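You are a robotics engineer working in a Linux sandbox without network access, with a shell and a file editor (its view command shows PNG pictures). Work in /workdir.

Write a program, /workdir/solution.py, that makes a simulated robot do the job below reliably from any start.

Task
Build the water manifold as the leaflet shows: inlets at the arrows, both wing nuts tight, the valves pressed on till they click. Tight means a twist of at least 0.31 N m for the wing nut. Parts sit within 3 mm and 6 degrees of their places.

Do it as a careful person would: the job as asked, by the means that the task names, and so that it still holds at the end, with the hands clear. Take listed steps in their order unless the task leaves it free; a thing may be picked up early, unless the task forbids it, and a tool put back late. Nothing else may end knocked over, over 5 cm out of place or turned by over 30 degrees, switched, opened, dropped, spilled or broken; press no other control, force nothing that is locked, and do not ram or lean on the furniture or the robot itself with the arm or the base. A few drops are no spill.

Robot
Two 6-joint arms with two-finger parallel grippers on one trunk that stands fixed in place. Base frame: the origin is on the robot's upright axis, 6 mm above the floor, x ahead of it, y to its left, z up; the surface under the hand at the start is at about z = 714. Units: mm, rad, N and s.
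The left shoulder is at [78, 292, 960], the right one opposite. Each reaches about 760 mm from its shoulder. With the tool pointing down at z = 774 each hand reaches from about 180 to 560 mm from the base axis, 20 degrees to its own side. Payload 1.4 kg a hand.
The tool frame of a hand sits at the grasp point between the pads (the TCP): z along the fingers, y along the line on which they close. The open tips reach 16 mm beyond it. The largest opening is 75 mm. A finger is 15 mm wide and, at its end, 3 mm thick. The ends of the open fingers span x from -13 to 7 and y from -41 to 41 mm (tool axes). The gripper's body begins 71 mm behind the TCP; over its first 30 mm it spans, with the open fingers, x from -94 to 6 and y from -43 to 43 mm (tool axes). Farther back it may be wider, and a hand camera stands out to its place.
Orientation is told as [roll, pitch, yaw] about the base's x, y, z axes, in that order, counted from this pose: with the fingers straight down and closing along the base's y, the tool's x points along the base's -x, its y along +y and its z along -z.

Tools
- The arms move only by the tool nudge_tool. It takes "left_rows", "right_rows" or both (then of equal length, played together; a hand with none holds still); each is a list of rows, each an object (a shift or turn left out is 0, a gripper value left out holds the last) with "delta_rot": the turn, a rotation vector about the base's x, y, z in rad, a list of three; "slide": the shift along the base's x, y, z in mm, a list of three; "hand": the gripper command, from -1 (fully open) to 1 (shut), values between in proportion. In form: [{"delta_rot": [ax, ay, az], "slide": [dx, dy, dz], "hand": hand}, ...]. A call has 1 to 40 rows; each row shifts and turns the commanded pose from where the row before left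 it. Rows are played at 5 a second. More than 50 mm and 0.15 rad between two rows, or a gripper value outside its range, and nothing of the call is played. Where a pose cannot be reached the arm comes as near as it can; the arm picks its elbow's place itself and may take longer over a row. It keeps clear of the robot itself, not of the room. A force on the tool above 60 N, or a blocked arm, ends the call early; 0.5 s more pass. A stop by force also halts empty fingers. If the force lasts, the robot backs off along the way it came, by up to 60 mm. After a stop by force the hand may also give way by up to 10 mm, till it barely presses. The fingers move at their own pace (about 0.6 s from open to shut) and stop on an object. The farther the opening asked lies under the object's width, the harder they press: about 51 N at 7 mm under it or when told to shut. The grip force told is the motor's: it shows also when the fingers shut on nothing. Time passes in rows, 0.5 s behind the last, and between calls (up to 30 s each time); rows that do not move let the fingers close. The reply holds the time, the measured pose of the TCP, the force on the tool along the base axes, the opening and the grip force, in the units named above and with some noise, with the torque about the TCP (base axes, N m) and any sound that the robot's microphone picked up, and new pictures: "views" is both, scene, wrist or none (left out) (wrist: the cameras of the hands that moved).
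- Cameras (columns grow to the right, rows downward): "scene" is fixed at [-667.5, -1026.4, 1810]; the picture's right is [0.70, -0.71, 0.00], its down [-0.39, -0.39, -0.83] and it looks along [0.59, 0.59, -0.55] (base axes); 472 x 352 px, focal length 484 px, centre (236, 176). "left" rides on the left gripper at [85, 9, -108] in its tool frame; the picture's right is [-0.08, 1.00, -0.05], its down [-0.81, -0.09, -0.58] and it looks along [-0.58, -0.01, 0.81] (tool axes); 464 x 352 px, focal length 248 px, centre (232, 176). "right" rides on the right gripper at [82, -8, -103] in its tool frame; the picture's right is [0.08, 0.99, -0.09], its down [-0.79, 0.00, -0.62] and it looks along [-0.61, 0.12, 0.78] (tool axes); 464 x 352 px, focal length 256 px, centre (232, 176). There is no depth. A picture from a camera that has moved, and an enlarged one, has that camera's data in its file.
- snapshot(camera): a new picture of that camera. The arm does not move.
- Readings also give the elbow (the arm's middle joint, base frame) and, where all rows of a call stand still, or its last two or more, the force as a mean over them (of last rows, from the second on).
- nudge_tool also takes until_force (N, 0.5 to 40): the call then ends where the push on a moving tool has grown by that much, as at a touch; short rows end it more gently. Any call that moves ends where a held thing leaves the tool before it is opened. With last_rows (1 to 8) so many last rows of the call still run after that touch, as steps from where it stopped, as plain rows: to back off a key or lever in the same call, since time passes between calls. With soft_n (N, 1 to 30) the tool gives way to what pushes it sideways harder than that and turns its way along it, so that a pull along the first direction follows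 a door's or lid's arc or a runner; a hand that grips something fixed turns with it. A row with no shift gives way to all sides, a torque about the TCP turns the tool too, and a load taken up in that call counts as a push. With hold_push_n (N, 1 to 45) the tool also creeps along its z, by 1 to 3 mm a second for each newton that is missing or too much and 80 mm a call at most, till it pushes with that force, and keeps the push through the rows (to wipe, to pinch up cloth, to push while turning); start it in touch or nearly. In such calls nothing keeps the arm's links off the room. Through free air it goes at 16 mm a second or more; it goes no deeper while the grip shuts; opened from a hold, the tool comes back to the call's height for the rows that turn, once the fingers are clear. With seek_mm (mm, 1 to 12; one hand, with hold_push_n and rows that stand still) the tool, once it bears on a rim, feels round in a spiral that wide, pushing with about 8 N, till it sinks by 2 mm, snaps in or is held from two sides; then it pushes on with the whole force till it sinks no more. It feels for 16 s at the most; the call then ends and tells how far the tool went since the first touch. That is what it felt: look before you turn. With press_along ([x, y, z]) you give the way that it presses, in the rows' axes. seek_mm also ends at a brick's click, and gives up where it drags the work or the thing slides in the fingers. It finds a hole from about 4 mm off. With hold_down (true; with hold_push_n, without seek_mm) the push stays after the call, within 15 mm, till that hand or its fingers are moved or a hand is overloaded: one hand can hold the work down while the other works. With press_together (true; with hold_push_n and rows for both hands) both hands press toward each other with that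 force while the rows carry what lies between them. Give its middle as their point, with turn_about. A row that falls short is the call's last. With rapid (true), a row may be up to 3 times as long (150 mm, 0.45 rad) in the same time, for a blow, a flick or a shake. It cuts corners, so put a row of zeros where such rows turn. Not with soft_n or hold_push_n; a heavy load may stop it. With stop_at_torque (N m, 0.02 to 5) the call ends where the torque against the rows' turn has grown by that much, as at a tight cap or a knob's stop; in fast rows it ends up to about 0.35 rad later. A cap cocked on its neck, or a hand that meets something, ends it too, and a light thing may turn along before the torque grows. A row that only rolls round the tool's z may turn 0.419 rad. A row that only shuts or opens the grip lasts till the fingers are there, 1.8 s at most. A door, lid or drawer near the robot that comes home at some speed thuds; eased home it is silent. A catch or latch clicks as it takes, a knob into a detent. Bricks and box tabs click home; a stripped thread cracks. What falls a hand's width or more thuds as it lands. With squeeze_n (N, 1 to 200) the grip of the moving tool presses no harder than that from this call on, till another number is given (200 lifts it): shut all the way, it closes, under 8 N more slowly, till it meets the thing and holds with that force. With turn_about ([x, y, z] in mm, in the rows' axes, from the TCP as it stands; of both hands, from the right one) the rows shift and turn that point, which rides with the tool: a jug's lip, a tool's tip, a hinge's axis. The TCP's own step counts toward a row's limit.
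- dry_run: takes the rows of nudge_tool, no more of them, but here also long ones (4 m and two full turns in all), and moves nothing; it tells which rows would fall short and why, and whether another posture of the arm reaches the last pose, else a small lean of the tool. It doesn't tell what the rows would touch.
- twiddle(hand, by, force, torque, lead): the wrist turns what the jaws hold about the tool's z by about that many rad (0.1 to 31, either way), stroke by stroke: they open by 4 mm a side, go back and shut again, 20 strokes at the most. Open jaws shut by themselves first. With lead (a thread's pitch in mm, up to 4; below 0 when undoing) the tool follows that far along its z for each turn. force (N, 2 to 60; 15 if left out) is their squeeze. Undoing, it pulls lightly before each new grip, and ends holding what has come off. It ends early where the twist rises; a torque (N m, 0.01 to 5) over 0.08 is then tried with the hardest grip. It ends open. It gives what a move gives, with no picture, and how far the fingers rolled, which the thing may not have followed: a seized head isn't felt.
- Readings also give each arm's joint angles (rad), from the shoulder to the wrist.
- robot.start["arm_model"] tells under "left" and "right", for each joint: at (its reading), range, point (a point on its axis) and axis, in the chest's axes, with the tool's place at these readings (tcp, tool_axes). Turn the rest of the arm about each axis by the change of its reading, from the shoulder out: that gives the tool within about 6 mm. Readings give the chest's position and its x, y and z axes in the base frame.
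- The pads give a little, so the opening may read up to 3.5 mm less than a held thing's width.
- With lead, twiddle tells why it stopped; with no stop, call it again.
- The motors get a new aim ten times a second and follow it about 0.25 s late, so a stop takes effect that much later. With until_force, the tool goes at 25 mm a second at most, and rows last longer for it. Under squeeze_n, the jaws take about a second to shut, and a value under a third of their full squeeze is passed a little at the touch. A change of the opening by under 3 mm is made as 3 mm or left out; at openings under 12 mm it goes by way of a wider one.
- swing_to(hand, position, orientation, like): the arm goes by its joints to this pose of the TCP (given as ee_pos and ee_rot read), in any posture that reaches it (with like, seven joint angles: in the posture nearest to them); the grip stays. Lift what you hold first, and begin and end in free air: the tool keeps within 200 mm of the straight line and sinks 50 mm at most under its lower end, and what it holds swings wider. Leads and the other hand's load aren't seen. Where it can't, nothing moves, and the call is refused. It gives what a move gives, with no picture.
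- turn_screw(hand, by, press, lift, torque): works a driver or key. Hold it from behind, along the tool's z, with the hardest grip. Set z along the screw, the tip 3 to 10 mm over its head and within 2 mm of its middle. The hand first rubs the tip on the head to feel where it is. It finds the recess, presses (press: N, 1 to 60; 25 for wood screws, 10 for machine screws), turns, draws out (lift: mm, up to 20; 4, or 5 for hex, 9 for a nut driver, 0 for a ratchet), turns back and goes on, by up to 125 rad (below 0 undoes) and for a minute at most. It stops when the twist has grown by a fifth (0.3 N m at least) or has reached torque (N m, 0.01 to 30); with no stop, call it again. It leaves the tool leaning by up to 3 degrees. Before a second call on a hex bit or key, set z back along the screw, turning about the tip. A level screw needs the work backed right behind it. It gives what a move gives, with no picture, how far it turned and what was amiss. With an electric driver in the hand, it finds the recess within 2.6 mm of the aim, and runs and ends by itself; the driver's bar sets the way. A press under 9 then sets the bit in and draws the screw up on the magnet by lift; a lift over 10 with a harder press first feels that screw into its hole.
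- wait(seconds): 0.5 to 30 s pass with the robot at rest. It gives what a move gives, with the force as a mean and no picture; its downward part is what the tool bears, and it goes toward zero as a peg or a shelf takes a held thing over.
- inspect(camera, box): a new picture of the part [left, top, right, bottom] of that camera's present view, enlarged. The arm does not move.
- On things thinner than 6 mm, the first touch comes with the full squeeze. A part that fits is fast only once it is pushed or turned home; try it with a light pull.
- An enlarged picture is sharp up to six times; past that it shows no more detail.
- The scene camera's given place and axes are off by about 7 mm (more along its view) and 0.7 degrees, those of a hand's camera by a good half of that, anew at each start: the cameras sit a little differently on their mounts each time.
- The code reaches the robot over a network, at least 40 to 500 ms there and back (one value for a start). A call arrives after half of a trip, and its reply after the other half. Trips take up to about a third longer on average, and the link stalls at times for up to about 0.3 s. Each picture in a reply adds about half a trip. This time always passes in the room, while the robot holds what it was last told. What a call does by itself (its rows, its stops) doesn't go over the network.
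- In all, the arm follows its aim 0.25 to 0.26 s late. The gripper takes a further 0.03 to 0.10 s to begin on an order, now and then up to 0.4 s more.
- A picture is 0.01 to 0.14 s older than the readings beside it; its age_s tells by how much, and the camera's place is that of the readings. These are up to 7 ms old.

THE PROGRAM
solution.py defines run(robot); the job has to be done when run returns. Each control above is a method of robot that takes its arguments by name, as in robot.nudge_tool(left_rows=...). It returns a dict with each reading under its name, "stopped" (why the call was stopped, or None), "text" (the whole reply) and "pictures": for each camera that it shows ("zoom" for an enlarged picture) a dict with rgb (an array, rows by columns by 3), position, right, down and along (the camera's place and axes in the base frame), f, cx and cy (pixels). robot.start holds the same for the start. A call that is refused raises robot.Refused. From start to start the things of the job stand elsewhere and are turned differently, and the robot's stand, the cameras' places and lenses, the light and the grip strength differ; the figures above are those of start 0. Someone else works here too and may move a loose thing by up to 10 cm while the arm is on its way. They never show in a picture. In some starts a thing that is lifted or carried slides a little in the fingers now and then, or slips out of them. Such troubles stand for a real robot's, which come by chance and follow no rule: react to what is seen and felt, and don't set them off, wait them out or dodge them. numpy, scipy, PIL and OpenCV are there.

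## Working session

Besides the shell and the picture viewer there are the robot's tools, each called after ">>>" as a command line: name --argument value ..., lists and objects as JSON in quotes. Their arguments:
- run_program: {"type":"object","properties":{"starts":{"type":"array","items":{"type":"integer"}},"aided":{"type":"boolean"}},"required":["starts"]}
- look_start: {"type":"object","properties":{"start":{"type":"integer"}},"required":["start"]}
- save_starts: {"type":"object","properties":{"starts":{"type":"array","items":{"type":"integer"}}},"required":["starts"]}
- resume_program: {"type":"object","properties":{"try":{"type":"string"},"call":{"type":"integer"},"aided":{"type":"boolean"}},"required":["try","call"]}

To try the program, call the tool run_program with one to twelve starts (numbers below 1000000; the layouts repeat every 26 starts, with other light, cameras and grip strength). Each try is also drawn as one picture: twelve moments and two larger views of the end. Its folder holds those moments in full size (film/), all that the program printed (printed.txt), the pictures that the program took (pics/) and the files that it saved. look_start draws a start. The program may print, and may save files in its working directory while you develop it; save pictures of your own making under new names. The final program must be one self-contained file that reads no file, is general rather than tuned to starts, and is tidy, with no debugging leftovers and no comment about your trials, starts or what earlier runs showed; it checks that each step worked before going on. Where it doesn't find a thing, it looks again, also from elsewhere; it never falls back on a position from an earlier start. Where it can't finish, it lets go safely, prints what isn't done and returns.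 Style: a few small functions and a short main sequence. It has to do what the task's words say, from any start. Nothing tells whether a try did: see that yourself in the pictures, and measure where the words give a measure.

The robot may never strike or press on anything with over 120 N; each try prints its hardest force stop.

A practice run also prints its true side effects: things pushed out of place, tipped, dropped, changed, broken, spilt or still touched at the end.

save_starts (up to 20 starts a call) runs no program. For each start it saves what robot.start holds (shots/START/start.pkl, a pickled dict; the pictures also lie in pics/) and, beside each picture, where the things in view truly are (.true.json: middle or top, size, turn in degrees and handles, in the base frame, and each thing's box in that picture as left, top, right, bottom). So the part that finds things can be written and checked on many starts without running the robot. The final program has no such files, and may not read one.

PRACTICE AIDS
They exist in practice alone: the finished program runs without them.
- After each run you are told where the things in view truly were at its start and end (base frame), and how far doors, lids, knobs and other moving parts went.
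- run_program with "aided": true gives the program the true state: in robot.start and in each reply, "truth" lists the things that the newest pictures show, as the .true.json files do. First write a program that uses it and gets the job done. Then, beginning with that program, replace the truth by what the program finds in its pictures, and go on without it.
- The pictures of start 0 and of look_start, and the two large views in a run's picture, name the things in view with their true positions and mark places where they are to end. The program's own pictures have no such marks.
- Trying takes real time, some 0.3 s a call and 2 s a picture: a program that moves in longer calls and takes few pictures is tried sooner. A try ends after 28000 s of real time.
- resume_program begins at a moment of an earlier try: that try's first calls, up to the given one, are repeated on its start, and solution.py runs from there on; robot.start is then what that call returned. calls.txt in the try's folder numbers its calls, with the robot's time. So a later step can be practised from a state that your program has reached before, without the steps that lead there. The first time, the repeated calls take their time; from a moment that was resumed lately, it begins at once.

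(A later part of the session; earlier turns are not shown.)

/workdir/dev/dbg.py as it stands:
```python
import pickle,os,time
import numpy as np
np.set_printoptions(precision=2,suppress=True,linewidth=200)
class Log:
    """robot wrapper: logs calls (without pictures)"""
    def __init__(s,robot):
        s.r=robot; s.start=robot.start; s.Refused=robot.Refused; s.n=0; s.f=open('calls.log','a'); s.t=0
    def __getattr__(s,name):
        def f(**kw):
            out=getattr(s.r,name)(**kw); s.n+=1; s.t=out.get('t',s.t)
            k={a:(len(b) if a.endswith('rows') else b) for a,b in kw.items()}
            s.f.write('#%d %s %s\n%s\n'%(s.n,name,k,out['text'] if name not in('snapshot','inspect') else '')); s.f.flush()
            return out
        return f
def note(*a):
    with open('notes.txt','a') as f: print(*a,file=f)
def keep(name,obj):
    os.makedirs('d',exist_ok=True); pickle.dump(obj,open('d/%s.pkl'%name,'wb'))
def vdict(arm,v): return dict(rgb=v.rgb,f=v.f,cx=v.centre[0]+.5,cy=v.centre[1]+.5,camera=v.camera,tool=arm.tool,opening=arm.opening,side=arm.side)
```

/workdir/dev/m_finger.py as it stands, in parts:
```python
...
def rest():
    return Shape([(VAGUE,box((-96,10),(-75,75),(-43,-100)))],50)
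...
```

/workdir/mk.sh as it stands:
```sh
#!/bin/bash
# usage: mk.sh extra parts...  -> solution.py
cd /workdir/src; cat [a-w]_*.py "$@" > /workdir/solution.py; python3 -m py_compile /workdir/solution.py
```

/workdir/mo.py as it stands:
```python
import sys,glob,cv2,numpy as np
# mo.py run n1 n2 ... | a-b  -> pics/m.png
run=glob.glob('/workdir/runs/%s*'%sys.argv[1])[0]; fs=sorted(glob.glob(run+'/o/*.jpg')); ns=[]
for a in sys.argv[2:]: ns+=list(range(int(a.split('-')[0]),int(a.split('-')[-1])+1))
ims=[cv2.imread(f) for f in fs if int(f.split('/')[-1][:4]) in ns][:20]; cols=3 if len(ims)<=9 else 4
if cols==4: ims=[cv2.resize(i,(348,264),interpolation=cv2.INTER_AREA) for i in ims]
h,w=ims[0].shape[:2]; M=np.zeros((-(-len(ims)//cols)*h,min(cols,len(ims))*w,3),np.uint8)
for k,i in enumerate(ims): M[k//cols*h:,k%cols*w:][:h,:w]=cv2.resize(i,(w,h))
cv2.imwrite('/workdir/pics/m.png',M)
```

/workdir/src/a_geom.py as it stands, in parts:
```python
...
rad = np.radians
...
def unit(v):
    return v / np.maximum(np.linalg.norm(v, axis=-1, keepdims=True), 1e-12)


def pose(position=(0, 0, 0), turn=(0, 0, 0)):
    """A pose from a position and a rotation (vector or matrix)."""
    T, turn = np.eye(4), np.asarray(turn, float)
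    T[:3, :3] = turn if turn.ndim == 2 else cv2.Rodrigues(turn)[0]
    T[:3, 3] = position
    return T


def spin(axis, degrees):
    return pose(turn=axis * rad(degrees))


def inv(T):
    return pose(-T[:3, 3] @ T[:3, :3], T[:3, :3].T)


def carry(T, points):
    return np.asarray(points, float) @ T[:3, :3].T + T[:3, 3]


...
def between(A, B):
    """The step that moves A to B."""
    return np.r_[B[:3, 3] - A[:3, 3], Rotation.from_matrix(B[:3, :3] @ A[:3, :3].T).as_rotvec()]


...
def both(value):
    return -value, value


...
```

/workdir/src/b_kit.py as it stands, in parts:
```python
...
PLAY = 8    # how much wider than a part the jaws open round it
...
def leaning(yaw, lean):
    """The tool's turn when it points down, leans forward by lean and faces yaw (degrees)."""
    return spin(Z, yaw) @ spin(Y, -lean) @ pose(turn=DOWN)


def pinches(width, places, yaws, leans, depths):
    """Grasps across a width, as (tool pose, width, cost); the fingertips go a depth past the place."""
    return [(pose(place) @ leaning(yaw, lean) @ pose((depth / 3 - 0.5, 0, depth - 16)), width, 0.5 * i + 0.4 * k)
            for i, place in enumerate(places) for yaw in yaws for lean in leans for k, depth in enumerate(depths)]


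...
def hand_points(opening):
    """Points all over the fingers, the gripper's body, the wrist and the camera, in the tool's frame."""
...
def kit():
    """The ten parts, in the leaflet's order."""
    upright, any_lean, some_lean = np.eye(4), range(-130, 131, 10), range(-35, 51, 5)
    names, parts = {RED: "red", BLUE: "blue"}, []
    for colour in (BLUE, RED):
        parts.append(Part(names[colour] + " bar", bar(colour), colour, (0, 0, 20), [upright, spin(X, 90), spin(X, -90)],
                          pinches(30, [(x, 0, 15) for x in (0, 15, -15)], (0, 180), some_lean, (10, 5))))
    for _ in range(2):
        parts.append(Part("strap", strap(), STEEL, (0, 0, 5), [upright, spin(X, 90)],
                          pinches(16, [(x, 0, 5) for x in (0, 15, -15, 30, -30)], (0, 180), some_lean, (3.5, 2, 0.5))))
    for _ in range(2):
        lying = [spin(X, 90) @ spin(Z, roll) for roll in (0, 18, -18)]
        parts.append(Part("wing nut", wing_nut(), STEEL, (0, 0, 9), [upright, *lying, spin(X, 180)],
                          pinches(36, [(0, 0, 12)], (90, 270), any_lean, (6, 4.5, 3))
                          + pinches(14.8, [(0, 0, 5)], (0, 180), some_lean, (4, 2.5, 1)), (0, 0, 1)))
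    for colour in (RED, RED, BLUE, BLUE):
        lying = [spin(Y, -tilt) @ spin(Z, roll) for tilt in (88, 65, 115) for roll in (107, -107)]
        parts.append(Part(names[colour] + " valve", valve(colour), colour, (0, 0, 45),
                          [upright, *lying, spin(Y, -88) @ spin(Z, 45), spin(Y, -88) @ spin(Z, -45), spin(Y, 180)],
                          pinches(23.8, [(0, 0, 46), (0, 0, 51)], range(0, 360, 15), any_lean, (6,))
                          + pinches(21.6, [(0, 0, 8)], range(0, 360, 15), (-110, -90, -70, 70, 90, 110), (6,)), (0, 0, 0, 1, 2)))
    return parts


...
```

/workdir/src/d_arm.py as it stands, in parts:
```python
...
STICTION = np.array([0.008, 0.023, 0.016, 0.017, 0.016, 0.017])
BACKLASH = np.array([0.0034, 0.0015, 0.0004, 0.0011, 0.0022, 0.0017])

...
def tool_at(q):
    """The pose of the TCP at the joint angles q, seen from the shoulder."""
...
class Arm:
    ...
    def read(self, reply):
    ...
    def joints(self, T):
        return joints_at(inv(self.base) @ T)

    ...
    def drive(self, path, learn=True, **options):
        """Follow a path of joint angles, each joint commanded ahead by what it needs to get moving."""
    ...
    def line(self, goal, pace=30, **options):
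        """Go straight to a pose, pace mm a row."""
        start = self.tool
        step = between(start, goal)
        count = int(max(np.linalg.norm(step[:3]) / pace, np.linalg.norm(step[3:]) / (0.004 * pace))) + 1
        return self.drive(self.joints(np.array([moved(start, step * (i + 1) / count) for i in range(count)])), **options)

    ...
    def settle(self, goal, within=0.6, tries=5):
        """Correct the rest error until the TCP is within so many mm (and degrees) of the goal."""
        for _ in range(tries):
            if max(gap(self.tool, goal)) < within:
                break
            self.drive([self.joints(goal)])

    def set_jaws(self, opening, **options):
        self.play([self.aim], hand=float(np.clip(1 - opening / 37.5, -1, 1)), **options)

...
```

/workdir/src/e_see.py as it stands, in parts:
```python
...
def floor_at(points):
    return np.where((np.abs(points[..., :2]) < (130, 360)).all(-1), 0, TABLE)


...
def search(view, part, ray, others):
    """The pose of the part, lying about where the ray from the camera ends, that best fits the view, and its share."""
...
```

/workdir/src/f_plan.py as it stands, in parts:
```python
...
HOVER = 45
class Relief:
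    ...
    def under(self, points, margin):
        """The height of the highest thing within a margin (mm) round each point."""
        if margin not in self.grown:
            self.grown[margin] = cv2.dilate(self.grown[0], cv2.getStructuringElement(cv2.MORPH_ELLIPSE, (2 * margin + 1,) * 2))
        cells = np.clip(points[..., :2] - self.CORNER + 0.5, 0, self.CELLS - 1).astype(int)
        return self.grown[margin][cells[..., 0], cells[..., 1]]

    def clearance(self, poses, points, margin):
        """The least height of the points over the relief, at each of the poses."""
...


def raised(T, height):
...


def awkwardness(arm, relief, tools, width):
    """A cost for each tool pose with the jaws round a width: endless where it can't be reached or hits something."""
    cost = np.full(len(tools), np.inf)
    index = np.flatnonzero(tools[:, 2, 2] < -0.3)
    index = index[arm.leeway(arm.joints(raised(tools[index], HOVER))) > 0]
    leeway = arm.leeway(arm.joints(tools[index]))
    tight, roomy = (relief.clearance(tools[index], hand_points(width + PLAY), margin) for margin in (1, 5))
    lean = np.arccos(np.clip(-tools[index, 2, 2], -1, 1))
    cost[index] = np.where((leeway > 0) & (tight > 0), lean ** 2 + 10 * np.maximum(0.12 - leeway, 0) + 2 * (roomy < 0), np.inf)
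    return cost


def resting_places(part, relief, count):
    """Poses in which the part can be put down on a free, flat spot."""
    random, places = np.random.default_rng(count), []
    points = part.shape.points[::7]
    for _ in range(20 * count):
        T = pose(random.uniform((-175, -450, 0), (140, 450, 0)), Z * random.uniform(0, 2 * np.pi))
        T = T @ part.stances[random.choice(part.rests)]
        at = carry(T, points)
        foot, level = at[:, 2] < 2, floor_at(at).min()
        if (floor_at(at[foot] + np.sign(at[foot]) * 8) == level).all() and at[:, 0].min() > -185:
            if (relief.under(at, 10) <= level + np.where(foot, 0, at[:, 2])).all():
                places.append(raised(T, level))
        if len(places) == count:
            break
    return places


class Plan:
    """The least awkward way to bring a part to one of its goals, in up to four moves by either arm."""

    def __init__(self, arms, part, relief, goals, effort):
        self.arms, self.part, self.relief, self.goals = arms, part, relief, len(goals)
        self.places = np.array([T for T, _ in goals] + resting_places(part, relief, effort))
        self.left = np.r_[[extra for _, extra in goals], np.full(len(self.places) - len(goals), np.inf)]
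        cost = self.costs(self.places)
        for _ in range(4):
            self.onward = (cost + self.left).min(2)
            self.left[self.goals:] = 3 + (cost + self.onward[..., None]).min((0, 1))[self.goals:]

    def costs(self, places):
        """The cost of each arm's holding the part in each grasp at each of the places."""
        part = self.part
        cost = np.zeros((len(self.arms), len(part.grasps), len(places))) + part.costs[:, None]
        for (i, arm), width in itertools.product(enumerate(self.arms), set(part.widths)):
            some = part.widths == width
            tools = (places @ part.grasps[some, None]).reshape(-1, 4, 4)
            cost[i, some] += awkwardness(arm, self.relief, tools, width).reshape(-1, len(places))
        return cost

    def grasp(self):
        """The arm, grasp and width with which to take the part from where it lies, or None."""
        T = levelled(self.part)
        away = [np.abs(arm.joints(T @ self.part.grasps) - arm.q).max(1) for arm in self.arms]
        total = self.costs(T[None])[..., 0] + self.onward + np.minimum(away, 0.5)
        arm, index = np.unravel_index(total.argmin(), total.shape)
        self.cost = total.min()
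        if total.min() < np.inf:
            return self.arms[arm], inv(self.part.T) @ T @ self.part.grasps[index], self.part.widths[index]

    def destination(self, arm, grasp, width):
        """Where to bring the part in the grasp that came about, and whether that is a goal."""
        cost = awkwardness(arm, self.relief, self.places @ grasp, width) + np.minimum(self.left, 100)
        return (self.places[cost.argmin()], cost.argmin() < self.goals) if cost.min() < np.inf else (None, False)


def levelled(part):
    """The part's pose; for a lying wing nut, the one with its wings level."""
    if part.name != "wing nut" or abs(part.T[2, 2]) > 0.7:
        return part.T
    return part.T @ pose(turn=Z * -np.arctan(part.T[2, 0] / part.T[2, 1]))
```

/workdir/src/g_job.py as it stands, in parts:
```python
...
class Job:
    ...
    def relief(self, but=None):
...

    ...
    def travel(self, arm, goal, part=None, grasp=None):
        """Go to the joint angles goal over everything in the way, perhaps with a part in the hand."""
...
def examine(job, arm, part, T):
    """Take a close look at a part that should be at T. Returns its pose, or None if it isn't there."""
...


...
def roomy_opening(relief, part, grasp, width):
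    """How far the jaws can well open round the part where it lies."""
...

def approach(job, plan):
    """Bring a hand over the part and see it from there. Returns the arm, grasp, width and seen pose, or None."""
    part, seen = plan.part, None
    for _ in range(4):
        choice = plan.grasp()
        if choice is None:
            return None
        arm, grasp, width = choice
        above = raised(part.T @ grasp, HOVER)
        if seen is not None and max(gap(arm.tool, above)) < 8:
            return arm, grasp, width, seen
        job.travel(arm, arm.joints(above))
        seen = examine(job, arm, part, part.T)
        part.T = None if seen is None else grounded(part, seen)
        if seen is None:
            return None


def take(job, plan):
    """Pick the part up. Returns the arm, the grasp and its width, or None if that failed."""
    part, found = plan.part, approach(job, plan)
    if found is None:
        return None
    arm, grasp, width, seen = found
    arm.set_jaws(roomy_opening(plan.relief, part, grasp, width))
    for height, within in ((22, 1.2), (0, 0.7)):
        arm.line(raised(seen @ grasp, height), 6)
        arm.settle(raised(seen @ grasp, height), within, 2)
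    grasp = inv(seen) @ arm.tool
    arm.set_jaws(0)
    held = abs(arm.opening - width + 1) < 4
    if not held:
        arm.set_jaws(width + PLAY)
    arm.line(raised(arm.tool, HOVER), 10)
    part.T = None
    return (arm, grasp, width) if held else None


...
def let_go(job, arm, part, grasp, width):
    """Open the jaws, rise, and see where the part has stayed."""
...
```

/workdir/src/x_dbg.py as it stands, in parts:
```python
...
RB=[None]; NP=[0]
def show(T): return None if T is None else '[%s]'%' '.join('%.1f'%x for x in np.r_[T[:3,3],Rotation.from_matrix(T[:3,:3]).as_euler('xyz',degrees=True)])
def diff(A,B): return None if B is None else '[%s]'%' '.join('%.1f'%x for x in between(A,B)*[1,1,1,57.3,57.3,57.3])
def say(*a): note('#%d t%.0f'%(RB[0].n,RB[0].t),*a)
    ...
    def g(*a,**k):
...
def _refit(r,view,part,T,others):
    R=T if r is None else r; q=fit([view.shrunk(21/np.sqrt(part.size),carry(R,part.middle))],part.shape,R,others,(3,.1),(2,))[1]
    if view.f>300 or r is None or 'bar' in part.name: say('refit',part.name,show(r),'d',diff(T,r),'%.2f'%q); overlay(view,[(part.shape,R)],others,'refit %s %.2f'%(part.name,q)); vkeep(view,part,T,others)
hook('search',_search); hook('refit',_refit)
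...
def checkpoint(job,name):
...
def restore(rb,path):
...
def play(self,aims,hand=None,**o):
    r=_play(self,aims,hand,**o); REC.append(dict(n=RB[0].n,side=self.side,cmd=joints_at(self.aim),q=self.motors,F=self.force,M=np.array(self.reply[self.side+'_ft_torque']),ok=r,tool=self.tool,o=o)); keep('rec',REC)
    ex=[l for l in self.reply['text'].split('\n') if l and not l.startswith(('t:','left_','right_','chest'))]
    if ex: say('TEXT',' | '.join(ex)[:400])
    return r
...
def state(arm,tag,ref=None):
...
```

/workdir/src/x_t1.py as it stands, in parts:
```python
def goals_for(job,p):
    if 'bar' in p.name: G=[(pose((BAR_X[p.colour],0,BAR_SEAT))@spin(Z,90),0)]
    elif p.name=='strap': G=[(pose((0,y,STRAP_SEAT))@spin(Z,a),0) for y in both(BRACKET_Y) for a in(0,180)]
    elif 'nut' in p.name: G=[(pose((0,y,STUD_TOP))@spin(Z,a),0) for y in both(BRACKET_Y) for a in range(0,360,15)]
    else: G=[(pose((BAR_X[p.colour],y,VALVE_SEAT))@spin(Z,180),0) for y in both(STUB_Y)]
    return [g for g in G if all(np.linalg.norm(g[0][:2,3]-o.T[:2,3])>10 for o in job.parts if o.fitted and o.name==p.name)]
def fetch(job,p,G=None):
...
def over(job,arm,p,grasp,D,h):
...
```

```bash
cd /workdir && cat runs/019_start0/notes.txt | sed 's/  */ /g; s/\. / /g'
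```

```text
#132 t231 TEXT right joints allow a turn about the tool's z of: [3.142, -0.873]
#133 t235 TEXT right joints allow a turn about the tool's z of: [1.745, -2.443]
#133 t235 above [3.7 3.9 40.1 1.2 -1.2 -0.2] F [-4.2 -3.9 -1.5] M [ 0.05 -0.02 0.01] lag [ 5 25 -21 24 -12 13.] tau [-0.06 1.23 1.88 1.22 -0.06 -0.1 ] o 11.9
#134 t235 sight right [1.1 -0.8 -0.6 -0.3 -0.2 -0.3]
#135 t237 TEXT right joints allow a turn about the tool's z of: [1.745, -2.443]
#135 t237 h20 [6.1 5.4 23.5 1.3 -1.5 0.0] F [-0.2 0.5 1.5] M [ 0.05 0.07 -0.01] lag [ 0 25 12 -6 -14 -3.] tau [ 0.2 -0.59 -0.31 0.07 0.19 0.03] o 11.9
#136 t239 TEXT right joints allow a turn about the tool's z of: [1.745, -2.443]
#136 t239 h30 [2.5 0.9 33.0 -0.0 -0.6 0.0] F [ 0 0.2 -1.9] M [ 0.05 -0.04 0.04] lag [ -2 -39 -9 17 -6 -2.] tau [ 0.1 0.66 0.25 -0.21 0.01 -0.03] o 11.9
#137 t241 TEXT right joints allow a turn about the tool's z of: [1.745, -2.443]
#137 t241 h15 [0.1 3.1 14.0 0.9 0.2 -0.1] F [-0.5 -0.7 1.8] M [-0.07 0.01 0 ] lag [-3 21 10 -4 17 -3.] tau [-0.08 -0.53 -0.02 0.36 -0.06 -0.01] o 11.9
#138 t242 TEXT right joints allow a turn about the tool's z of: [1.745, -2.443]
#138 t242 h3 [-0.6 0.9 4.3 0.3 0.1 -0.0] F [ 0.3 -0.2 2 ] M [-0.02 0.06 0.01] lag [ -1 25 9 -7 -15 -3.] tau [-0.13 -0.73 -0.32 0.16 -0.01 -0.03] o 11.9
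#139 t242 sight right [0.8 0.0 -0.2 -0.2 -0.1 -0.1]
#140 t244 TEXT right joints allow a turn about the tool's z of: [1.745, -2.443]
#140 t244 push [-0.7 0.8 -0.7 0.2 0.4 0.0] F [-0.8 -0.3 6.8] M [-0.03 -0.01 -0.01] lag [ 0 37 27 -40 -13 -2.] tau [ 0.11 -2.5 -0.91 0.65 0.11 0.01] o 11.9
#141 t244 true tool [-1.1 0.6 0.3 0.4 0.3 0.1] 0.92
#142 t246 TEXT right joints allow a turn about the tool's z of: [1.745, -2.443]
#142 t246 push [-0.6 0.8 -1.2 0.2 0.3 0.0] F [ 1.3 1.8 12.1] M [-0.02 -0.04 -0.02] lag [ -1 64 36 -76 -13 -3.] tau [ 0.19 -5.07 -2.79 0.28 0.22 0.06] o 11.9
#143 t246 true tool [-1.1 0.6 0.2 0.4 0.4 0.1] 0.92
#144 t248 TEXT right joints allow a turn about the tool's z of: [1.745, -2.443]
#144 t248 push [-0.6 0.9 -1.8 0.2 0.3 0.0] F [-0.3 -1 17.8] M [-0.03 -0.06 0.01] lag [ -2 92 43 -112 -13 -3.] tau [-0.22 -6.8 -2.84 1.35 0.08 -0.05] o 11.9
#145 t248 true tool [-1.1 0.6 0.2 0.4 0.4 0.1] 0.93
#146 t250 TEXT right joints allow a turn about the tool's z of: [1.745, -2.443]
#146 t250 push [-0.7 0.8 -2.7 0.2 0.3 0.0] F [-1.1 -1.8 24.4] M [-0.01 -0.12 -0.02] lag [ -1 123 44 -143 -13 -3.] tau [-0.28 -9.24 -3.68 1.99 0.13 -0.05] o 11.9
#147 t250 true tool [-1.1 0.6 0.2 0.4 0.4 0.1] 0.92
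#148 t251 TEXT right joints allow a turn about the tool's z of: [1.745, -2.443]
#148 t251 up [0.5 -0.3 2.9 -0.1 -0.2 0.1] F [ 2.1 2.3 -1.4] M [ 0.07 0 -0.02] lag [ 1 -38 -16 22 -9 -1.] tau [ 0.13 0.02 -0.76 -0.86 0.12 0.07] o 11.9
#149 t252 TEXT right joints allow a turn about the tool's z of: [1.745, -2.443]
#150 t253 TEXT right joints allow a turn about the tool's z of: [1.745, -2.443]
#151 t254 TEXT right joints allow a turn about the tool's z of: [1.745, -2.443]
#152 t255 TEXT right joints allow a turn about the tool's z of: [1.745, -2.443]
#153 t256 TEXT right joints allow a turn about the tool's z of: [1.745, -2.443]
#154 t256 true tool [-0.4 -1.2 0.7 0.4 0.0 0.2] 0.84
#155 t259 TEXT right joints allow a turn about the tool's z of: [1.745, -2.443]
#155 t259 hold 15 [-0.4 -0.3 -1.4 -0.1 0.1 0.0] F [-1.7 -2.5 13 ] M [-0.01 -0.07 0.01] lag [ -2 25 -35 35 21 -2.] tau [-0.3 -4.62 -1.38 1.49 -0.03 -0.09] o 11.9
#156 t259 true tool [-0.7 -0.8 0.3 0.0 0.2 0.1] 0.91
#157 t260 TEXT right joints allow a turn about the tool's z of: [1.745, -2.443]
#157 t260 still [-0.5 -0.2 -1.7 -0.1 0.1 0.0] F [-2.3 -2.7 13.7] M [ 0.01 -0.07 -0.04] lag [ -1 25 -36 36 19 -2.] tau [-0.26 -4.81 -1.33 1.66 0.04 -0.04] o 11.9
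#158 t261 TEXT right joints allow a turn about the tool's z of: [1.745, -2.443]
#158 t261 up15 [-0.3 -0.0 -1.5 -0.0 0.1 0.0] F [-2 -2 10.6] M [ 0.03 -0.09 -0.05] lag [ 0 5 -56 77 19 -1.] tau [-0.13 -3.75 -1.04 1.27 0.06 -0 ] o 11.9
#159 t262 TEXT right joints allow a turn about the tool's z of: [1.745, -2.443]
#159 t262 down15 [-0.5 -0.2 -1.6 -0.1 0.1 0.0] F [-2.7 -2.9 12.5] M [ 0.01 -0.11 -0.05] lag [ -1 26 -36 35 19 -2.] tau [-0.22 -4.31 -1.02 1.65 0.02 -0.03] o 11.9
#160 t265 TEXT right joints allow a turn about the tool's z of: [1.745, -2.443]
#160 t265 hold 40 [-2.3 0.9 -7.7 -0.4 1.8 0.1] F [-1.9 -2.5 32.4] M [ 0.01 -0.27 0.05] lag [ 1 -13 3 5 6 4.] tau [ -0.21 -12.24 -4.65 2.85 0.2 -0.12] o 11.9
#161 t265 true tool [0.5 -1.9 -0.9 0.8 2.3 0.1] 0.89
#162 t266 TEXT right joints allow a turn about the tool's z of: [1.745, -2.443]
#162 t266 still [-2.3 0.9 -7.7 -0.4 1.8 0.1] F [-2 -3.6 31.7] M [ 0 -0.31 -0.01] lag [ 1 -13 3 5 6 4.] tau [ -0.58 -11.86 -4.32 2.95 0.03 -0.1 ] o 11.9
#163 t267 TEXT right joints allow a turn about the tool's z of: [1.745, -2.443]
#163 t267 up15 [-1.7 1.6 -4.7 -0.1 1.6 0.2] F [-0.8 -2.5 28.6] M [-0.04 -0.27 -0.01] lag [ 1 -24 -19 47 4 5.] tau [ -0.56 -10.93 -4.34 2.35 0 -0.07] o 11.9
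#164 t268 TEXT right joints allow a turn about the tool's z of: [1.745, -2.443]
#164 t268 down15 [-2.4 1.0 -7.6 -0.5 2.1 0.2] F [-2.6 -3.8 32 ] M [-0.01 -0.3 -0.04] lag [ 1 -17 11 -2 5 6.] tau [ -0.51 -11.87 -4.15 3.15 0.07 -0.07] o 11.9
```

```bash
cd /workdir && python3 - <<'EOF'
import re
def sub(f,a,b):
    s=open(f).read(); assert a in s,(f,a); open(f,'w').write(s.replace(a,b,1))
open('dev/ed.py','w').write('''def sub(f,a,b):
    f='/workdir/src/'+f; s=open(f).read(); assert s.count(a)==1,(f,s.count(a),a); open(f,'w').write(s.replace(a,b,1))
def swap(f,name,new):
    """replace a top-level def/class"""
    import re
    f='/workdir/src/'+f; s=open(f).read(); m=re.search(r'^(def|class) %s\\b.*?(?=^\\n\\n\\S|\\Z)'%name,s,re.S|re.M); assert m,name
    open(f,'w').write(s[:m.start()]+new.strip('\\n')+'\\n'+s[m.end():] if new else s[:m.start()]+s[m.end()+2:])
''')
sub('src/x_dbg.py',"'chest'))","'chest','right joints','left joints'))")
sub('src/d_arm.py',"BACKLASH =","STIFFNESS = np.array([80, 80, 80, 10, 10, 10]) * 1000    # N mm / rad\nBACKLASH =")
sub('src/d_arm.py',"    def set_jaws(",'''    def bear(self, T, point, loads):
        """With the tool at the pose T, bear on a point with one load after another (N and N mm)."""
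        q, tip = self.joints(T), inv(T) @ pose(point)
        J = np.array([between(T @ tip, self.base @ tool_at(q + step) @ tip) for step in np.eye(6) / 1e5]).T * 1e5
        return self.drive(q + loads @ J / STIFFNESS, learn=False)

    def set_jaws(''')
sub('src/f_plan.py',"def awkwardness(arm, relief, tools, width):","def awkwardness(arm, relief, tools, width, grace=0):")
sub('src/f_plan.py',"HOVER))) > 0]","HOVER))) > -grace / 50]")
sub('src/f_plan.py',"    cost[index] = np.where((leeway > 0) & (tight > 0), lean","    cost[index] = np.where((leeway > -grace / 50) & (tight > -grace), lean")
sub('src/f_plan.py',"self.places @ grasp, width) +","self.places @ grasp, width, 3) +")
sub('src/g_job.py',"""        above = raised(part.T @ grasp, HOVER)
""","""        opening = roomy_opening(plan.relief, part, grasp, width)
        above = hover(plan.relief, part.T @ grasp, opening)
""")
sub('src/g_job.py',"""        job.travel(arm, arm.joints(above))
""","""        arm.set_jaws(opening)
        job.travel(arm, arm.joints(above))
""")
sub('src/g_job.py',"def approach(",'''def hover(relief, T, opening):
    """A pose well above the tool pose T and above all that stands round it."""
    return raised(T, max(HOVER, 12 - relief.clearance(T[None], hand_points(opening), 10)[0]))


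def approach(''')
EOF
cat > src/x_t2.py <<'EOF'

def wiggle(n,force,side,twist):
    k=np.arange(1,n+1); r=np.minimum(k/4,1); e=np.sin(np.pi*k/n)**.5
    return np.c_[side*e*np.cos(k*np.pi/2.5),side*e*np.sin(k*np.pi/2.5),-force*r,0*k,0*k,twist*e*np.sin(k*np.pi/4)]
def lower(arm,G,grasp):
    h=lambda:arm.tool[2,3]-G[2,3]
    for _ in range(10):
        b=h(); arm.line(raised(G,max(b-8,-2)),2,learn=False); state(arm,'line',G)
        if h()<1: return True
        if b-h()<3:
            b=h(); arm.bear(arm.tool,(arm.tool@inv(grasp))[:3,3],wiggle(17,4,1.5,300)[:-1]); state(arm,'wiggle',G)
            if b-h()<1: return h()<3
def run(robot):
    RB[0]=rb=Log(robot); job=restore(rb,'/workdir/runs/018_start0/d/cp_part1.pkl')
    for p in job.parts[2:4]:
        arm,grasp,width,D=fetch(job,p)
        for k in range(4):
            grasp=over(job,arm,p,grasp,D,26); checkpoint(job,'over%d'%job.parts.index(p))
            if lower(arm,D@grasp,grasp): break
        arm.drive([arm.q],learn=False)
        let_go(job,arm,p,grasp,width); p.fitted=True; say('placed',diff(D,p.T)); checkpoint(job,'part%d'%job.parts.index(p))
EOF
sed -i '/^def run/,$d' src/x_t1.py; sed -i "s/if view.f>300 or r is None or 'bar' in part.name: say/if sys._getframe(2).f_code.co_name!='take_stock' or r is None: say/" src/x_dbg.py
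cat > n.sh <<'EOF'
#!/bin/bash
cat /workdir/runs/$1*/notes.txt | sed 's/  */ /g; s/\. / /g; s/\[ /[/g; s/-0\.0 /0 /g; s/ 0\.0 / 0 /g'
EOF
chmod +x n.sh; ./mk.sh x_dbg.py x_t1.py x_t2.py
```

```text
(no output)
```

>>> resume_program --try "018_start0" --call 131

```text
start 0: the program ran to its end; ended at 328 s after 77 calls; force stops 0; side effects: none; picture: runs/020_start0/film.png
truly, at the start (base frame, mm): red manifold bar middle [402.0, 173.0, 752.0], turned -178.0 degrees; blue manifold bar middle [415.0, -237.0, 752.0], turned -178.0 degrees; clamp strap middle [426.0, 224.0, 742.0], turned 89.0 degrees; clamp strap middle [455.0, -297.0, 742.0], turned 93.0 degrees; wing nut middle [288.0, 261.0, 736.0], turned -115.0 degrees; wing nut middle [318.0, -321.0, 736.0], turned -37.0 degrees; red valve middle [340.0, 351.0, 724.0], turned -89.0 degrees; red valve middle [457.0, 287.0, 739.0], turned 144.0 degrees; blue valve middle [472.0, -338.0, 756.0], turned -80.0 degrees; blue valve middle [583.0, -347.0, 724.0], turned -16.0 degrees; manifold backboard middle [409.0, -32.0, 763.0], turned -88.0 degrees; manifold job board middle [409.0, -32.0, 726.0], turned -88.0 degrees; work light middle [158.0, -712.0, 882.0], turned -42.0 degrees
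truly, at the end (base frame, mm): red manifold bar middle [451.0, -22.0, 775.0], turned -88.0 degrees; blue manifold bar middle [367.0, -24.0, 775.0], turned -88.0 degrees; clamp strap middle [405.0, 64.0, 783.0], turned 92.0 degrees; clamp strap middle [413.0, -126.0, 783.0], turned 92.0 degrees; wing nut middle [320.0, -323.0, 736.0], turned -37.0 degrees; red valve middle [340.0, 351.0, 724.0], turned -89.0 degrees; red valve middle [458.0, 287.0, 739.0], turned 144.0 degrees; blue valve middle [472.0, -338.0, 756.0], turned -80.0 degrees; blue valve middle [583.0, -347.0, 724.0], turned -16.0 degrees; manifold backboard middle [409.0, -31.0, 763.0], turned -88.0 degrees; manifold job board middle [409.0, -32.0, 726.0], turned -88.0 degrees; manifold leaflet middle [674.0, -54.0, 846.0], turned -89.0 degrees; work light battery release button middle [15.0, -784.0, 1029.0], slid to -0.0 (shut 0.0, open 3.0)
truly, parts that move: work light battery release button slides from 0 (shut) to 3 (open) mm: -0 at the start, -0 to -0 on the way, -0 at the end
```

```bash
cd /workdir && ./n.sh 020 | sed 's/ M \[.*//' ; python3 mo.py 020 132-230
```

```text
#134 t236 refit strap [40.4 -267.5 9.3 7.5 -0.1 1.3] d [-0.3 -1.6 6.1 -0.9 1.6 0.1] 1.00
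#137 t238 refit strap [39.8 -268.1 9.8 5.9 -0.4 1.3] d [-0.6 -0.6 0.4 -1.6 -0.3 -0.0] 0.99
#146 t249 take strap ('right', '[-6.2 0.2 17.6 179.9 35.2 -179.9]', np.int64(16), 15.0, array([1.2, -0.1, -3.2])) 1.740690205847695
#147 t249 sight right [1.4 -1.6 1.2 0.1 0.4 0.5]
#148 t249 refit strap [36.4 -267.0 56.7 7.6 -0.1 1.2] d [-1.6 0 1.2 1.7 0.1 -0.3] 0.70
#148 t249 dest [0.0 -95.2 48.8 0 0.0 0.0] True
#150 t252 sight right [0.3 -0.7 0.1 -0.1 0 -0.2]
#151 t252 refit strap [-3.6 -96.3 91.6 -0.5 0.6 0.5] d [0.0 0.1 -0.2 -0.9 0.2 0.3] 0.68
#153 t254 sight right [0 0.3 0.7 0 0.5 -0.0]
#154 t254 refit strap [-6.2 -97.9 73.0 0.8 0.4 0.4] d [-0.4 0.5 0.3 1.3 0 0.5] 0.63
#159 t259 over [-0.6 -0.6 -1.8 -0.4 0.5 -0.0] [-0.1 -0.9 0.5]
#159 t259 CHECKPOINT over2
#160 t261 line [-0.7 -0.7 16.1 -0.2 0.3 -0.0] F [-0.7 0.6 1.7]
#161 t263 line [-1.1 -1.0 8.1 -0.2 0.2 0.0] F [1.4 0.8 2.2]
#162 t265 line [-0.7 -0.6 1.4 0 0.1 0.0] F [-0.9 0.5 2.7]
#163 t266 line [-0.6 -0.6 1.2 -0.1 0.1 0.0] F [-3.9 -0.8 4.5]
#164 t270 wiggle [-2.1 -0.1 0.1 0.2 0.1 0.2] F [1.5 0 0.2]
#165 t272 line [0.2 0.9 1.4 -0.1 0.3 0.1] F [-7 -3.2 4 ]
#166 t276 wiggle [-1.5 0.5 0.4 -0.1 0.6 0.2] F [4.1 1.7 1 ]
#167 t277 line [-1.1 0 0 -0.1 0.1 0.1] F [-0.9 1.6 4.6]
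#172 t282 sight right [-0.1 0.8 -1.0 0 -0.8 -0.2]
#173 t282 refit strap [0 -95.0 49.9 -0.5 0.2 -0.3] d [1.0 0.1 0.8 -0.4 0.1 -0.4] 0.81
#173 t282 placed [0 0.2 1.1 -0.5 0.2 -0.3]
#173 t282 CHECKPOINT part2
#177 t294 refit strap [27.3 255.5 8.0 -1.9 -0.5 -2.5] d [-0.5 0.7 1.3 -0.5 0.6 -0.1] 1.00
#185 t303 take strap ('left', '[-2.2 0.5 17.0 179.9 -0.5 -179.9]', np.int64(16), 15.4, array([0.8, 0.2, -2.2])) 0.12126732387330667
#186 t303 sight left [-0.8 1.8 2.9 -0.5 0.9 -0.6]
#187 t303 refit strap [24.0 255.7 48.1 -2.0 -0.3 -2.2] d [0.2 0.4 0.4 -0.2 -0.1 0.3] 1.00
#187 t303 dest [0.0 95.2 48.8 0 0.0 0.0] True
#189 t306 sight left [-1.2 0.2 -0.6 0 0.3 0.0]
#190 t306 refit strap [1.9 95.2 98.2 -0.2 -0.7 0.2] d [0.0 0.1 0.1 0 -0.3 0.1] 0.78
#192 t308 sight left [0.7 -0.3 -0.1 -0.1 -0.2 -0.1]
#193 t308 refit strap [0.5 95.9 74.3 0.4 -0.4 0.2] d [0.0 0 0.0 0.4 -0.1 -0.0] 0.80
#198 t313 over [1.3 -1.2 0.9 -0.1 -0.2 -0.1] [3.8 -2.3 -1 ]
#198 t313 CHECKPOINT over3
#199 t315 line [-1.4 0.7 20.7 0.3 0.4 -0.1] F [0.7 -0.7 3.6]
#200 t317 line [-1.4 0.8 20.1 0.4 0.5 -0.1] F [1 0.1 5.3]
#201 t321 wiggle [-1.6 1.9 4.7 0.8 0.7 -0.0] F [1.6 -4 2.2]
#202 t323 line [-0.4 0.5 0.7 0.2 0.1 -0.0] F [3 -2.1 5.1]
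#207 t328 sight left [-0.4 0.6 0.4 0 0.1 0.0]
#208 t328 refit strap [-1.2 95.5 49.9 0.6 0 0.0] d [-0.8 -0.2 0.3 0.3 -0.1 -0.0] 0.90
#208 t328 placed [-1.2 0.3 1.1 0.6 0 0.0]
#208 t328 CHECKPOINT part3
```

```bash
cd /workdir && sed -i '/^def run/,$d' src/x_t2.py && cat > src/x_t3.py <<'EOF'
def run(robot):
    RB[0]=rb=Log(robot); job=restore(rb,'/workdir/runs/020_start0/d/cp_part3.pkl')
    for p in job.parts[4:6]:
        say('nut',show(p.T))
        arm,grasp,width,D=fetch(job,p)
        grasp=over(job,arm,p,grasp,D,6); checkpoint(job,'over%d'%job.parts.index(p)); G=D@grasp
        arm.line(raised(G,-4),1.5,learn=False); state(arm,'line',G)
        arm.bear(arm.tool,(arm.tool@inv(grasp))[:3,3],wiggle(17,4,1.5,0)[:-1]); state(arm,'wiggle',G); examine(job,arm,p,arm.tool@inv(grasp))
        arm.drive([arm.q],learn=False)
        let_go(job,arm,p,grasp,width); p.fitted=True; say('placed',diff(D,p.T)); checkpoint(job,'part%d'%job.parts.index(p))
        if p.T is None: break
EOF
./mk.sh x_dbg.py x_t1.py x_t2.py x_t3.py
```

```text
(no output)
```

>>> resume_program --try "020_start0" --call 208

```text
start 0: the program ran to its end; ended at 410 s after 43 calls; force stops 0; side effects: none; picture: runs/021_start0/film.png
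truly, at the start (base frame, mm): red manifold bar middle [402.0, 173.0, 752.0], turned -178.0 degrees; blue manifold bar middle [415.0, -237.0, 752.0], turned -178.0 degrees; clamp strap middle [426.0, 224.0, 742.0], turned 89.0 degrees; clamp strap middle [455.0, -297.0, 742.0], turned 93.0 degrees; wing nut middle [288.0, 261.0, 736.0], turned -115.0 degrees; wing nut middle [318.0, -321.0, 736.0], turned -37.0 degrees; red valve middle [340.0, 351.0, 724.0], turned -89.0 degrees; red valve middle [457.0, 287.0, 739.0], turned 144.0 degrees; blue valve middle [472.0, -338.0, 756.0], turned -80.0 degrees; blue valve middle [583.0, -347.0, 724.0], turned -16.0 degrees; manifold backboard middle [409.0, -32.0, 763.0], turned -88.0 degrees; manifold job board middle [409.0, -32.0, 726.0], turned -88.0 degrees; work light middle [158.0, -712.0, 882.0], turned -42.0 degrees
truly, at the end (base frame, mm): red manifold bar middle [451.0, -23.0, 775.0], turned -88.0 degrees; blue manifold bar middle [366.0, -25.0, 775.0], turned -88.0 degrees; clamp strap middle [405.0, 63.0, 783.0], turned 92.0 degrees; clamp strap middle [411.0, -128.0, 783.0], turned 92.0 degrees; wing nut middle [287.0, 259.0, 736.0], turned -115.0 degrees; wing nut middle [370.0, -314.0, 736.0], turned -119.0 degrees; red valve middle [340.0, 351.0, 724.0], turned -89.0 degrees; red valve middle [458.0, 287.0, 739.0], turned 144.0 degrees; blue valve middle [472.0, -338.0, 756.0], turned -80.0 degrees; blue valve middle [583.0, -347.0, 724.0], turned -16.0 degrees; manifold backboard middle [409.0, -32.0, 763.0], turned -88.0 degrees; manifold job board middle [409.0, -32.0, 726.0], turned -88.0 degrees; manifold leaflet middle [674.0, -54.0, 846.0], turned -89.0 degrees
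truly, parts that move: work light battery release button slides from 0 (shut) to 3 (open) mm: -0 at the start, -0 to -0 on the way, -0 at the end
```

```bash
cd /workdir && ./n.sh 021 | sed 's/ M \[.*//' ; python3 mo.py 021 132-330
```

```text
#208 t0 nut [-93.5 -279.8 8.0 94.5 -1.4 -39.2]
#212 t341 refit wing nut [-92.3 -283.6 3.2 90.2 10.2 -39.8] d [1.2 -3.8 -4.8 4.0 11.7 -0.3] 0.92
#215 t350 refit wing nut [-92.6 -281.8 5.4 90.8 14.5 -40.1] d [-0.3 1.8 2.2 3.3 3.0 -0.3] 0.97
#218 t360 refit wing nut [-92.8 -283.9 7.0 90.1 16.0 -39.1] d [-0.2 -2.1 -0.5 0.4 1.6 1.2] 0.86
#227 t372 TEXT stopped in row 6 (right hand): the held thing left the tool; the commanded pose is now the measured one
#227 t372 take wing nut ('right', '[0.5 10.7 16.9 179.7 49.5 106.1]', np.float64(36.0), 0.0, array([-0.4, 0.3, 0.3])) 1.4785955432896916
#228 t372 sight failed
#229 t372 refit wing nut None d None 0.00
#229 t372 dest [0.0 -95.2 69.8 0 0.0 30.0] True
#230 t373 TEXT stopped in row 1 (right hand): the held thing left the tool; the commanded pose is now the measured one
#231 t373 sight failed
#232 t373 refit wing nut None d None 0.00
#236 t392 sight failed
#237 t392 refit wing nut None d None 0.09
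#242 t397 over [2.7 1.8 2.8 0.3 -0.5 -0.2] [0.8 -0.7 0.5]
#242 t397 CHECKPOINT over4
#243 t400 line [1.0 0 -5.2 0.1 -0.3 -0.2] F [-0.3 -1.1 1.7]
#244 t405 wiggle [-7.0 5.3 -15.5 2.4 2.2 0.3] F [-0.4 -0.2 -0.9]
#245 t405 refit wing nut None d None 0.13
#250 t410 sight failed
#251 t410 refit wing nut None d None 0.06
#251 t410 placed None
#251 t410 CHECKPOINT part4
```

View /workdir/pics/m.png

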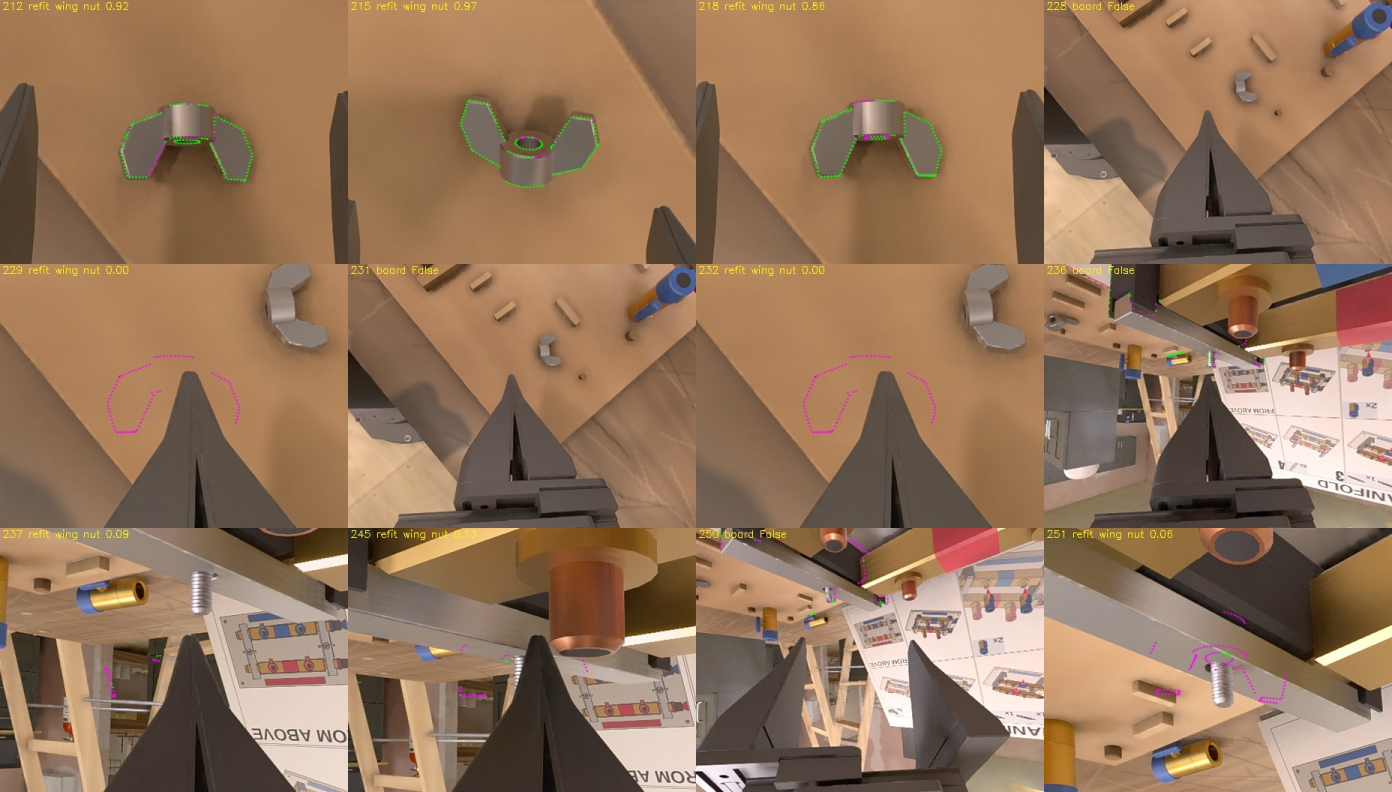

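```bash
cd /workdir/dev && python3 - <<'EOF'
from ed import *
swap('b_kit.py','Part','''
def wing_pinches():
    """Grasps of a lying wing nut by its wing tips, with the fingertips right down on the table."""
    grasps = []
    for side, yaw, lean in itertools.product((0, 180), (90, 270), range(-20, 46, 5)):
        touch = np.interp(lean, (-20, 0, 20, 45), (2.5, 0, -4, -8))
        low = max(((touch - x) * np.sin(rad(lean)) for x in both(5.6)))
        tool = pose((0, -12, low - 7.2)) @ leaning(yaw, lean) @ pose((-touch, 0, -16))
        grasps.append((spin(Z, side) @ spin(X, -90) @ tool, 36, 0.5))
    return grasps


class Part:
    """A loose part: the colour and point by which it is spotted, and how it may lie, be held and be put down.

    rests lists stances, each with a tilt from which the part falls into it; slant is how far the hand may lean
    while it fits the part.
    """

    def __init__(self, name, shape, colour, mark, stances, grasps, rests=((0, 0),), slant=55):
        self.name, self.shape, self.colour, self.mark = name, shape, colour, np.array(mark, float)
        self.stances = [pose((0, 0, -carry(S, shape.points - mark)[:, 2].min())) @ S @ pose(-self.mark) for S in stances]
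        low, high = shape.points.min(0), shape.points.max(0)
        self.middle, self.size = (low + high) / 2, np.linalg.norm(high - low)
        free = [g for g in grasps if shape.clearance(inv(g[0]), hand_points(g[1] + PLAY)).min() > 1.5]
        self.grasps, self.widths, self.costs = map(np.array, zip(*free))
        self.rests, self.slant, self.T, self.fitted = rests, slant, None, False
''')
sub('b_kit.py','''                          pinches(36, [(0, 0, 12)], (90, 270), any_lean, (6, 4.5, 3))
                          + pinches(14.8, [(0, 0, 5)], (0, 180), some_lean, (4, 2.5, 1)), (0, 0, 1)))''',
'''                          wing_pinches() + pinches(14.8, [(0, 0, 5)], (0, 180), range(-20, 21, 5), (3, 1.5)),
                          ((0, 10), (0, -10), (0, 22), (0, -22), (1, 0)), 22))''')
sub('b_kit.py',"(6,)), (0, 0, 0, 1, 2)))","(6,)),\n                          ((0, 0), (0, 0), (0, 0), (1, 0), (2, 0)), 32))")
sub('f_plan.py',"np.flatnonzero(tools[:, 2, 2] < -0.3)","np.flatnonzero((tools[:, 2, 2] < -0.3) & (np.abs(tools[:, 2, 1]) < 0.5))")
swap('f_plan.py','resting_places','''
def resting_places(part, relief, count):
    """Free, flat spots for the part: pairs of the pose in which it is let go and that in which it comes to rest."""
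    random, places = np.random.default_rng(count), []
    points = part.shape.points[::7]
    for _ in range(20 * count):
        stance, tilt = part.rests[random.integers(len(part.rests))]
        T = pose(random.uniform((-175, -450, 0), (140, 450, 0)), Z * random.uniform(0, 2 * np.pi)) @ part.stances[stance]
        at = carry(T, points)
        foot, level = at[:, 2] < 2, floor_at(at).min()
        if (floor_at(at[foot] + np.sign(at[foot]) * 12) == level).all() and at[:, 0].min() > -175:
            if (relief.under(at, 10) <= level + np.where(foot, 0, at[:, 2])).all():
                tilted = T @ spin(X, tilt)
                places.append((raised(tilted, level - carry(tilted, points)[:, 2].min()), raised(T, level)))
        if len(places) == count:
            break
    return places
''')
swap('f_plan.py','Plan','''
class Plan:
    """The least awkward way to bring a part to one of its goals, in up to four moves by either arm."""

    def __init__(self, arms, part, relief, goals, effort):
        self.arms, self.part, self.relief, self.goals = arms, part, relief, len(goals)
        self.places, rests = map(np.array, zip(*[(T, T) for T in goals], *resting_places(part, relief, effort)))
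        self.left = np.where(np.arange(len(rests)) < self.goals, 0, np.inf)
        putting = self.costs(self.places)
        taking = putting if np.allclose(rests, self.places, atol=0.3) else self.costs(rests)
        putting[:, -part.grasps[:, 2, 2] < np.cos(rad(part.slant)), :self.goals] = np.inf
        for _ in range(4):
            self.onward = (putting + self.left).min(2)
            self.left[self.goals:] = 3 + (taking + self.onward[..., None]).min((0, 1))[self.goals:]

    def costs(self, places):
        """The cost of each arm's holding the part in each grasp at each of the places."""
        part = self.part
        cost = np.zeros((len(self.arms), len(part.grasps), len(places))) + part.costs[:, None]
        for (i, arm), width in itertools.product(enumerate(self.arms), set(part.widths)):
            some = part.widths == width
            tools = (places @ part.grasps[some, None]).reshape(-1, 4, 4)
            cost[i, some] += awkwardness(arm, self.relief, tools, width).reshape(-1, len(places))
        return cost

    def grasp(self):
        """The arm, grasp and width with which to take the part from where it lies, or None."""
        T = levelled(self.part)
        away = [np.abs(arm.joints(T @ self.part.grasps) - arm.q).max(1) for arm in self.arms]
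        total = self.costs(T[None])[..., 0] + self.onward + np.minimum(away, 1)
        arm, index = np.unravel_index(total.argmin(), total.shape)
        self.cost = total.min()
        if total.min() < np.inf:
            return self.arms[arm], inv(self.part.T) @ T @ self.part.grasps[index], self.part.widths[index]

    def destination(self, arm, grasp, width):
        """Where to bring the part in the grasp that came about, and whether that is a goal."""
        cost = np.minimum(self.left, 100)
        for grace in (0, 4):
            cost = cost + np.minimum(awkwardness(arm, self.relief, self.places @ grasp, width, grace), 3 + 100 * grace) / 2
        cost[:self.goals] += 1000 * (-grasp[2, 2] < np.cos(rad(self.part.slant + 8)))
        return self.places[cost.argmin()], cost.argmin() < self.goals
''')
swap('f_plan.py','levelled','''
def levelled(part):
    """The part's pose; for a lying wing nut, the one with its hub and wings level."""
    T = part.T
    if part.name != "wing nut" or abs(T[2, 2]) > 0.7:
        return T
    axis, up = unit(T[:3, 2] * [1, 1, 0]), Z * np.sign(T[2, 1])
    tips = carry(T, (0, 0, 12))
    tips[2] = floor_at(tips) + 7.4 if tips[2] < floor_at(tips) + 11 else tips[2]
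    return pose(tips - 12 * axis, np.c_[np.cross(up, axis), up, axis])
''')
sub('g_job.py','''    for height, within in ((22, 1.2), (0, 0.7)):
        arm.line(raised(seen @ grasp, height), 6)
        arm.settle(raised(seen @ grasp, height), within, 2)
    grasp = inv(seen) @ arm.tool
    arm.set_jaws(0)
''','''    for height, within in ((22, 1.2), (3 * (width == 36), 0.7)):
        arm.line(raised(seen @ grasp, height), 6)
        arm.settle(raised(seen @ grasp, height), within, 2)
    if width == 36:
        arm.line(raised(seen @ grasp, -3), 2, learn=False)
    grasp = inv(seen) @ arm.tool
    arm.set_jaws(0, squeeze_n=12 if width == 36 else 200)
''')
sub('x_t1.py',"return [g for g in G","return [g[0] for g in G")
EOF
cd ..; ./mk.sh x_dbg.py x_t1.py x_t2.py x_t3.py
```

```text
(no output)
```

>>> resume_program --try "020_start0" --call 208

```text
start 0: the program crashed; ended at 328 s after 0 calls; force stops 0; side effects: none; picture: runs/022_start0/film.png
truly, at the start (base frame, mm): red manifold bar middle [402.0, 173.0, 752.0], turned -178.0 degrees; blue manifold bar middle [415.0, -237.0, 752.0], turned -178.0 degrees; clamp strap middle [426.0, 224.0, 742.0], turned 89.0 degrees; clamp strap middle [455.0, -297.0, 742.0], turned 93.0 degrees; wing nut middle [288.0, 261.0, 736.0], turned -115.0 degrees; wing nut middle [318.0, -321.0, 736.0], turned -37.0 degrees; red valve middle [340.0, 351.0, 724.0], turned -89.0 degrees; red valve middle [457.0, 287.0, 739.0], turned 144.0 degrees; blue valve middle [472.0, -338.0, 756.0], turned -80.0 degrees; blue valve middle [583.0, -347.0, 724.0], turned -16.0 degrees; manifold backboard middle [409.0, -32.0, 763.0], turned -88.0 degrees; manifold job board middle [409.0, -32.0, 726.0], turned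 -88.0 degrees; work light middle [158.0, -712.0, 882.0], turned -42.0 degrees
truly, at the end (base frame, mm): red manifold bar middle [451.0, -22.0, 775.0], turned -88.0 degrees; blue manifold bar middle [367.0, -24.0, 775.0], turned -88.0 degrees; clamp strap middle [405.0, 64.0, 783.0], turned 92.0 degrees; clamp strap middle [413.0, -126.0, 783.0], turned 92.0 degrees; wing nut middle [320.0, -323.0, 736.0], turned -37.0 degrees; red valve middle [340.0, 351.0, 724.0], turned -89.0 degrees; red valve middle [458.0, 287.0, 739.0], turned 144.0 degrees; blue valve middle [472.0, -338.0, 756.0], turned -80.0 degrees; blue valve middle [583.0, -347.0, 724.0], turned -16.0 degrees; manifold backboard middle [409.0, -31.0, 763.0], turned -88.0 degrees; manifold job board middle [409.0, -32.0, 726.0], turned -88.0 degrees; manifold leaflet middle [674.0, -54.0, 846.0], turned -89.0 degrees; work light battery release button middle [15.0, -784.0, 1029.0], slid to -0.0 (shut 0.0, open 3.0)
truly, parts that move: work light battery release button slides from 0 (shut) to 3 (open) mm: -0 at the start, -0 to -0 on the way, -0 at the end
Traceback (most recent call last):
  File "solution.py", line 1128, in run
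    arm,grasp,width,D=fetch(job,p)
    ^^^^^^^^^^^^^^^^^
TypeError: cannot unpack non-iterable NoneType object
```

```bash
cd /workdir && ./n.sh 022 | sed 's/ M \[.*//' | grep -v sight; python3 mo.py 022 132-330
```

```text
#208 t0 nut [-93.5 -279.8 8.0 94.5 -1.4 -39.2]
#208 t0 take wing nut None inf
#208 t0 take wing nut None inf
#208 t0 take wing nut None inf
#208 t0 take wing nut None inf
#208 t0 take wing nut None inf
#208 t0 take wing nut None infTraceback (most recent call last):
  File "/workdir/mo.py", line 7, in <module>
    h,w=ims[0].shape[:2]; M=np.zeros((-(-len(ims)//cols)*h,min(cols,len(ims))*w,3),np.uint8)
        ~~~^^^
IndexError: list index out of range
```

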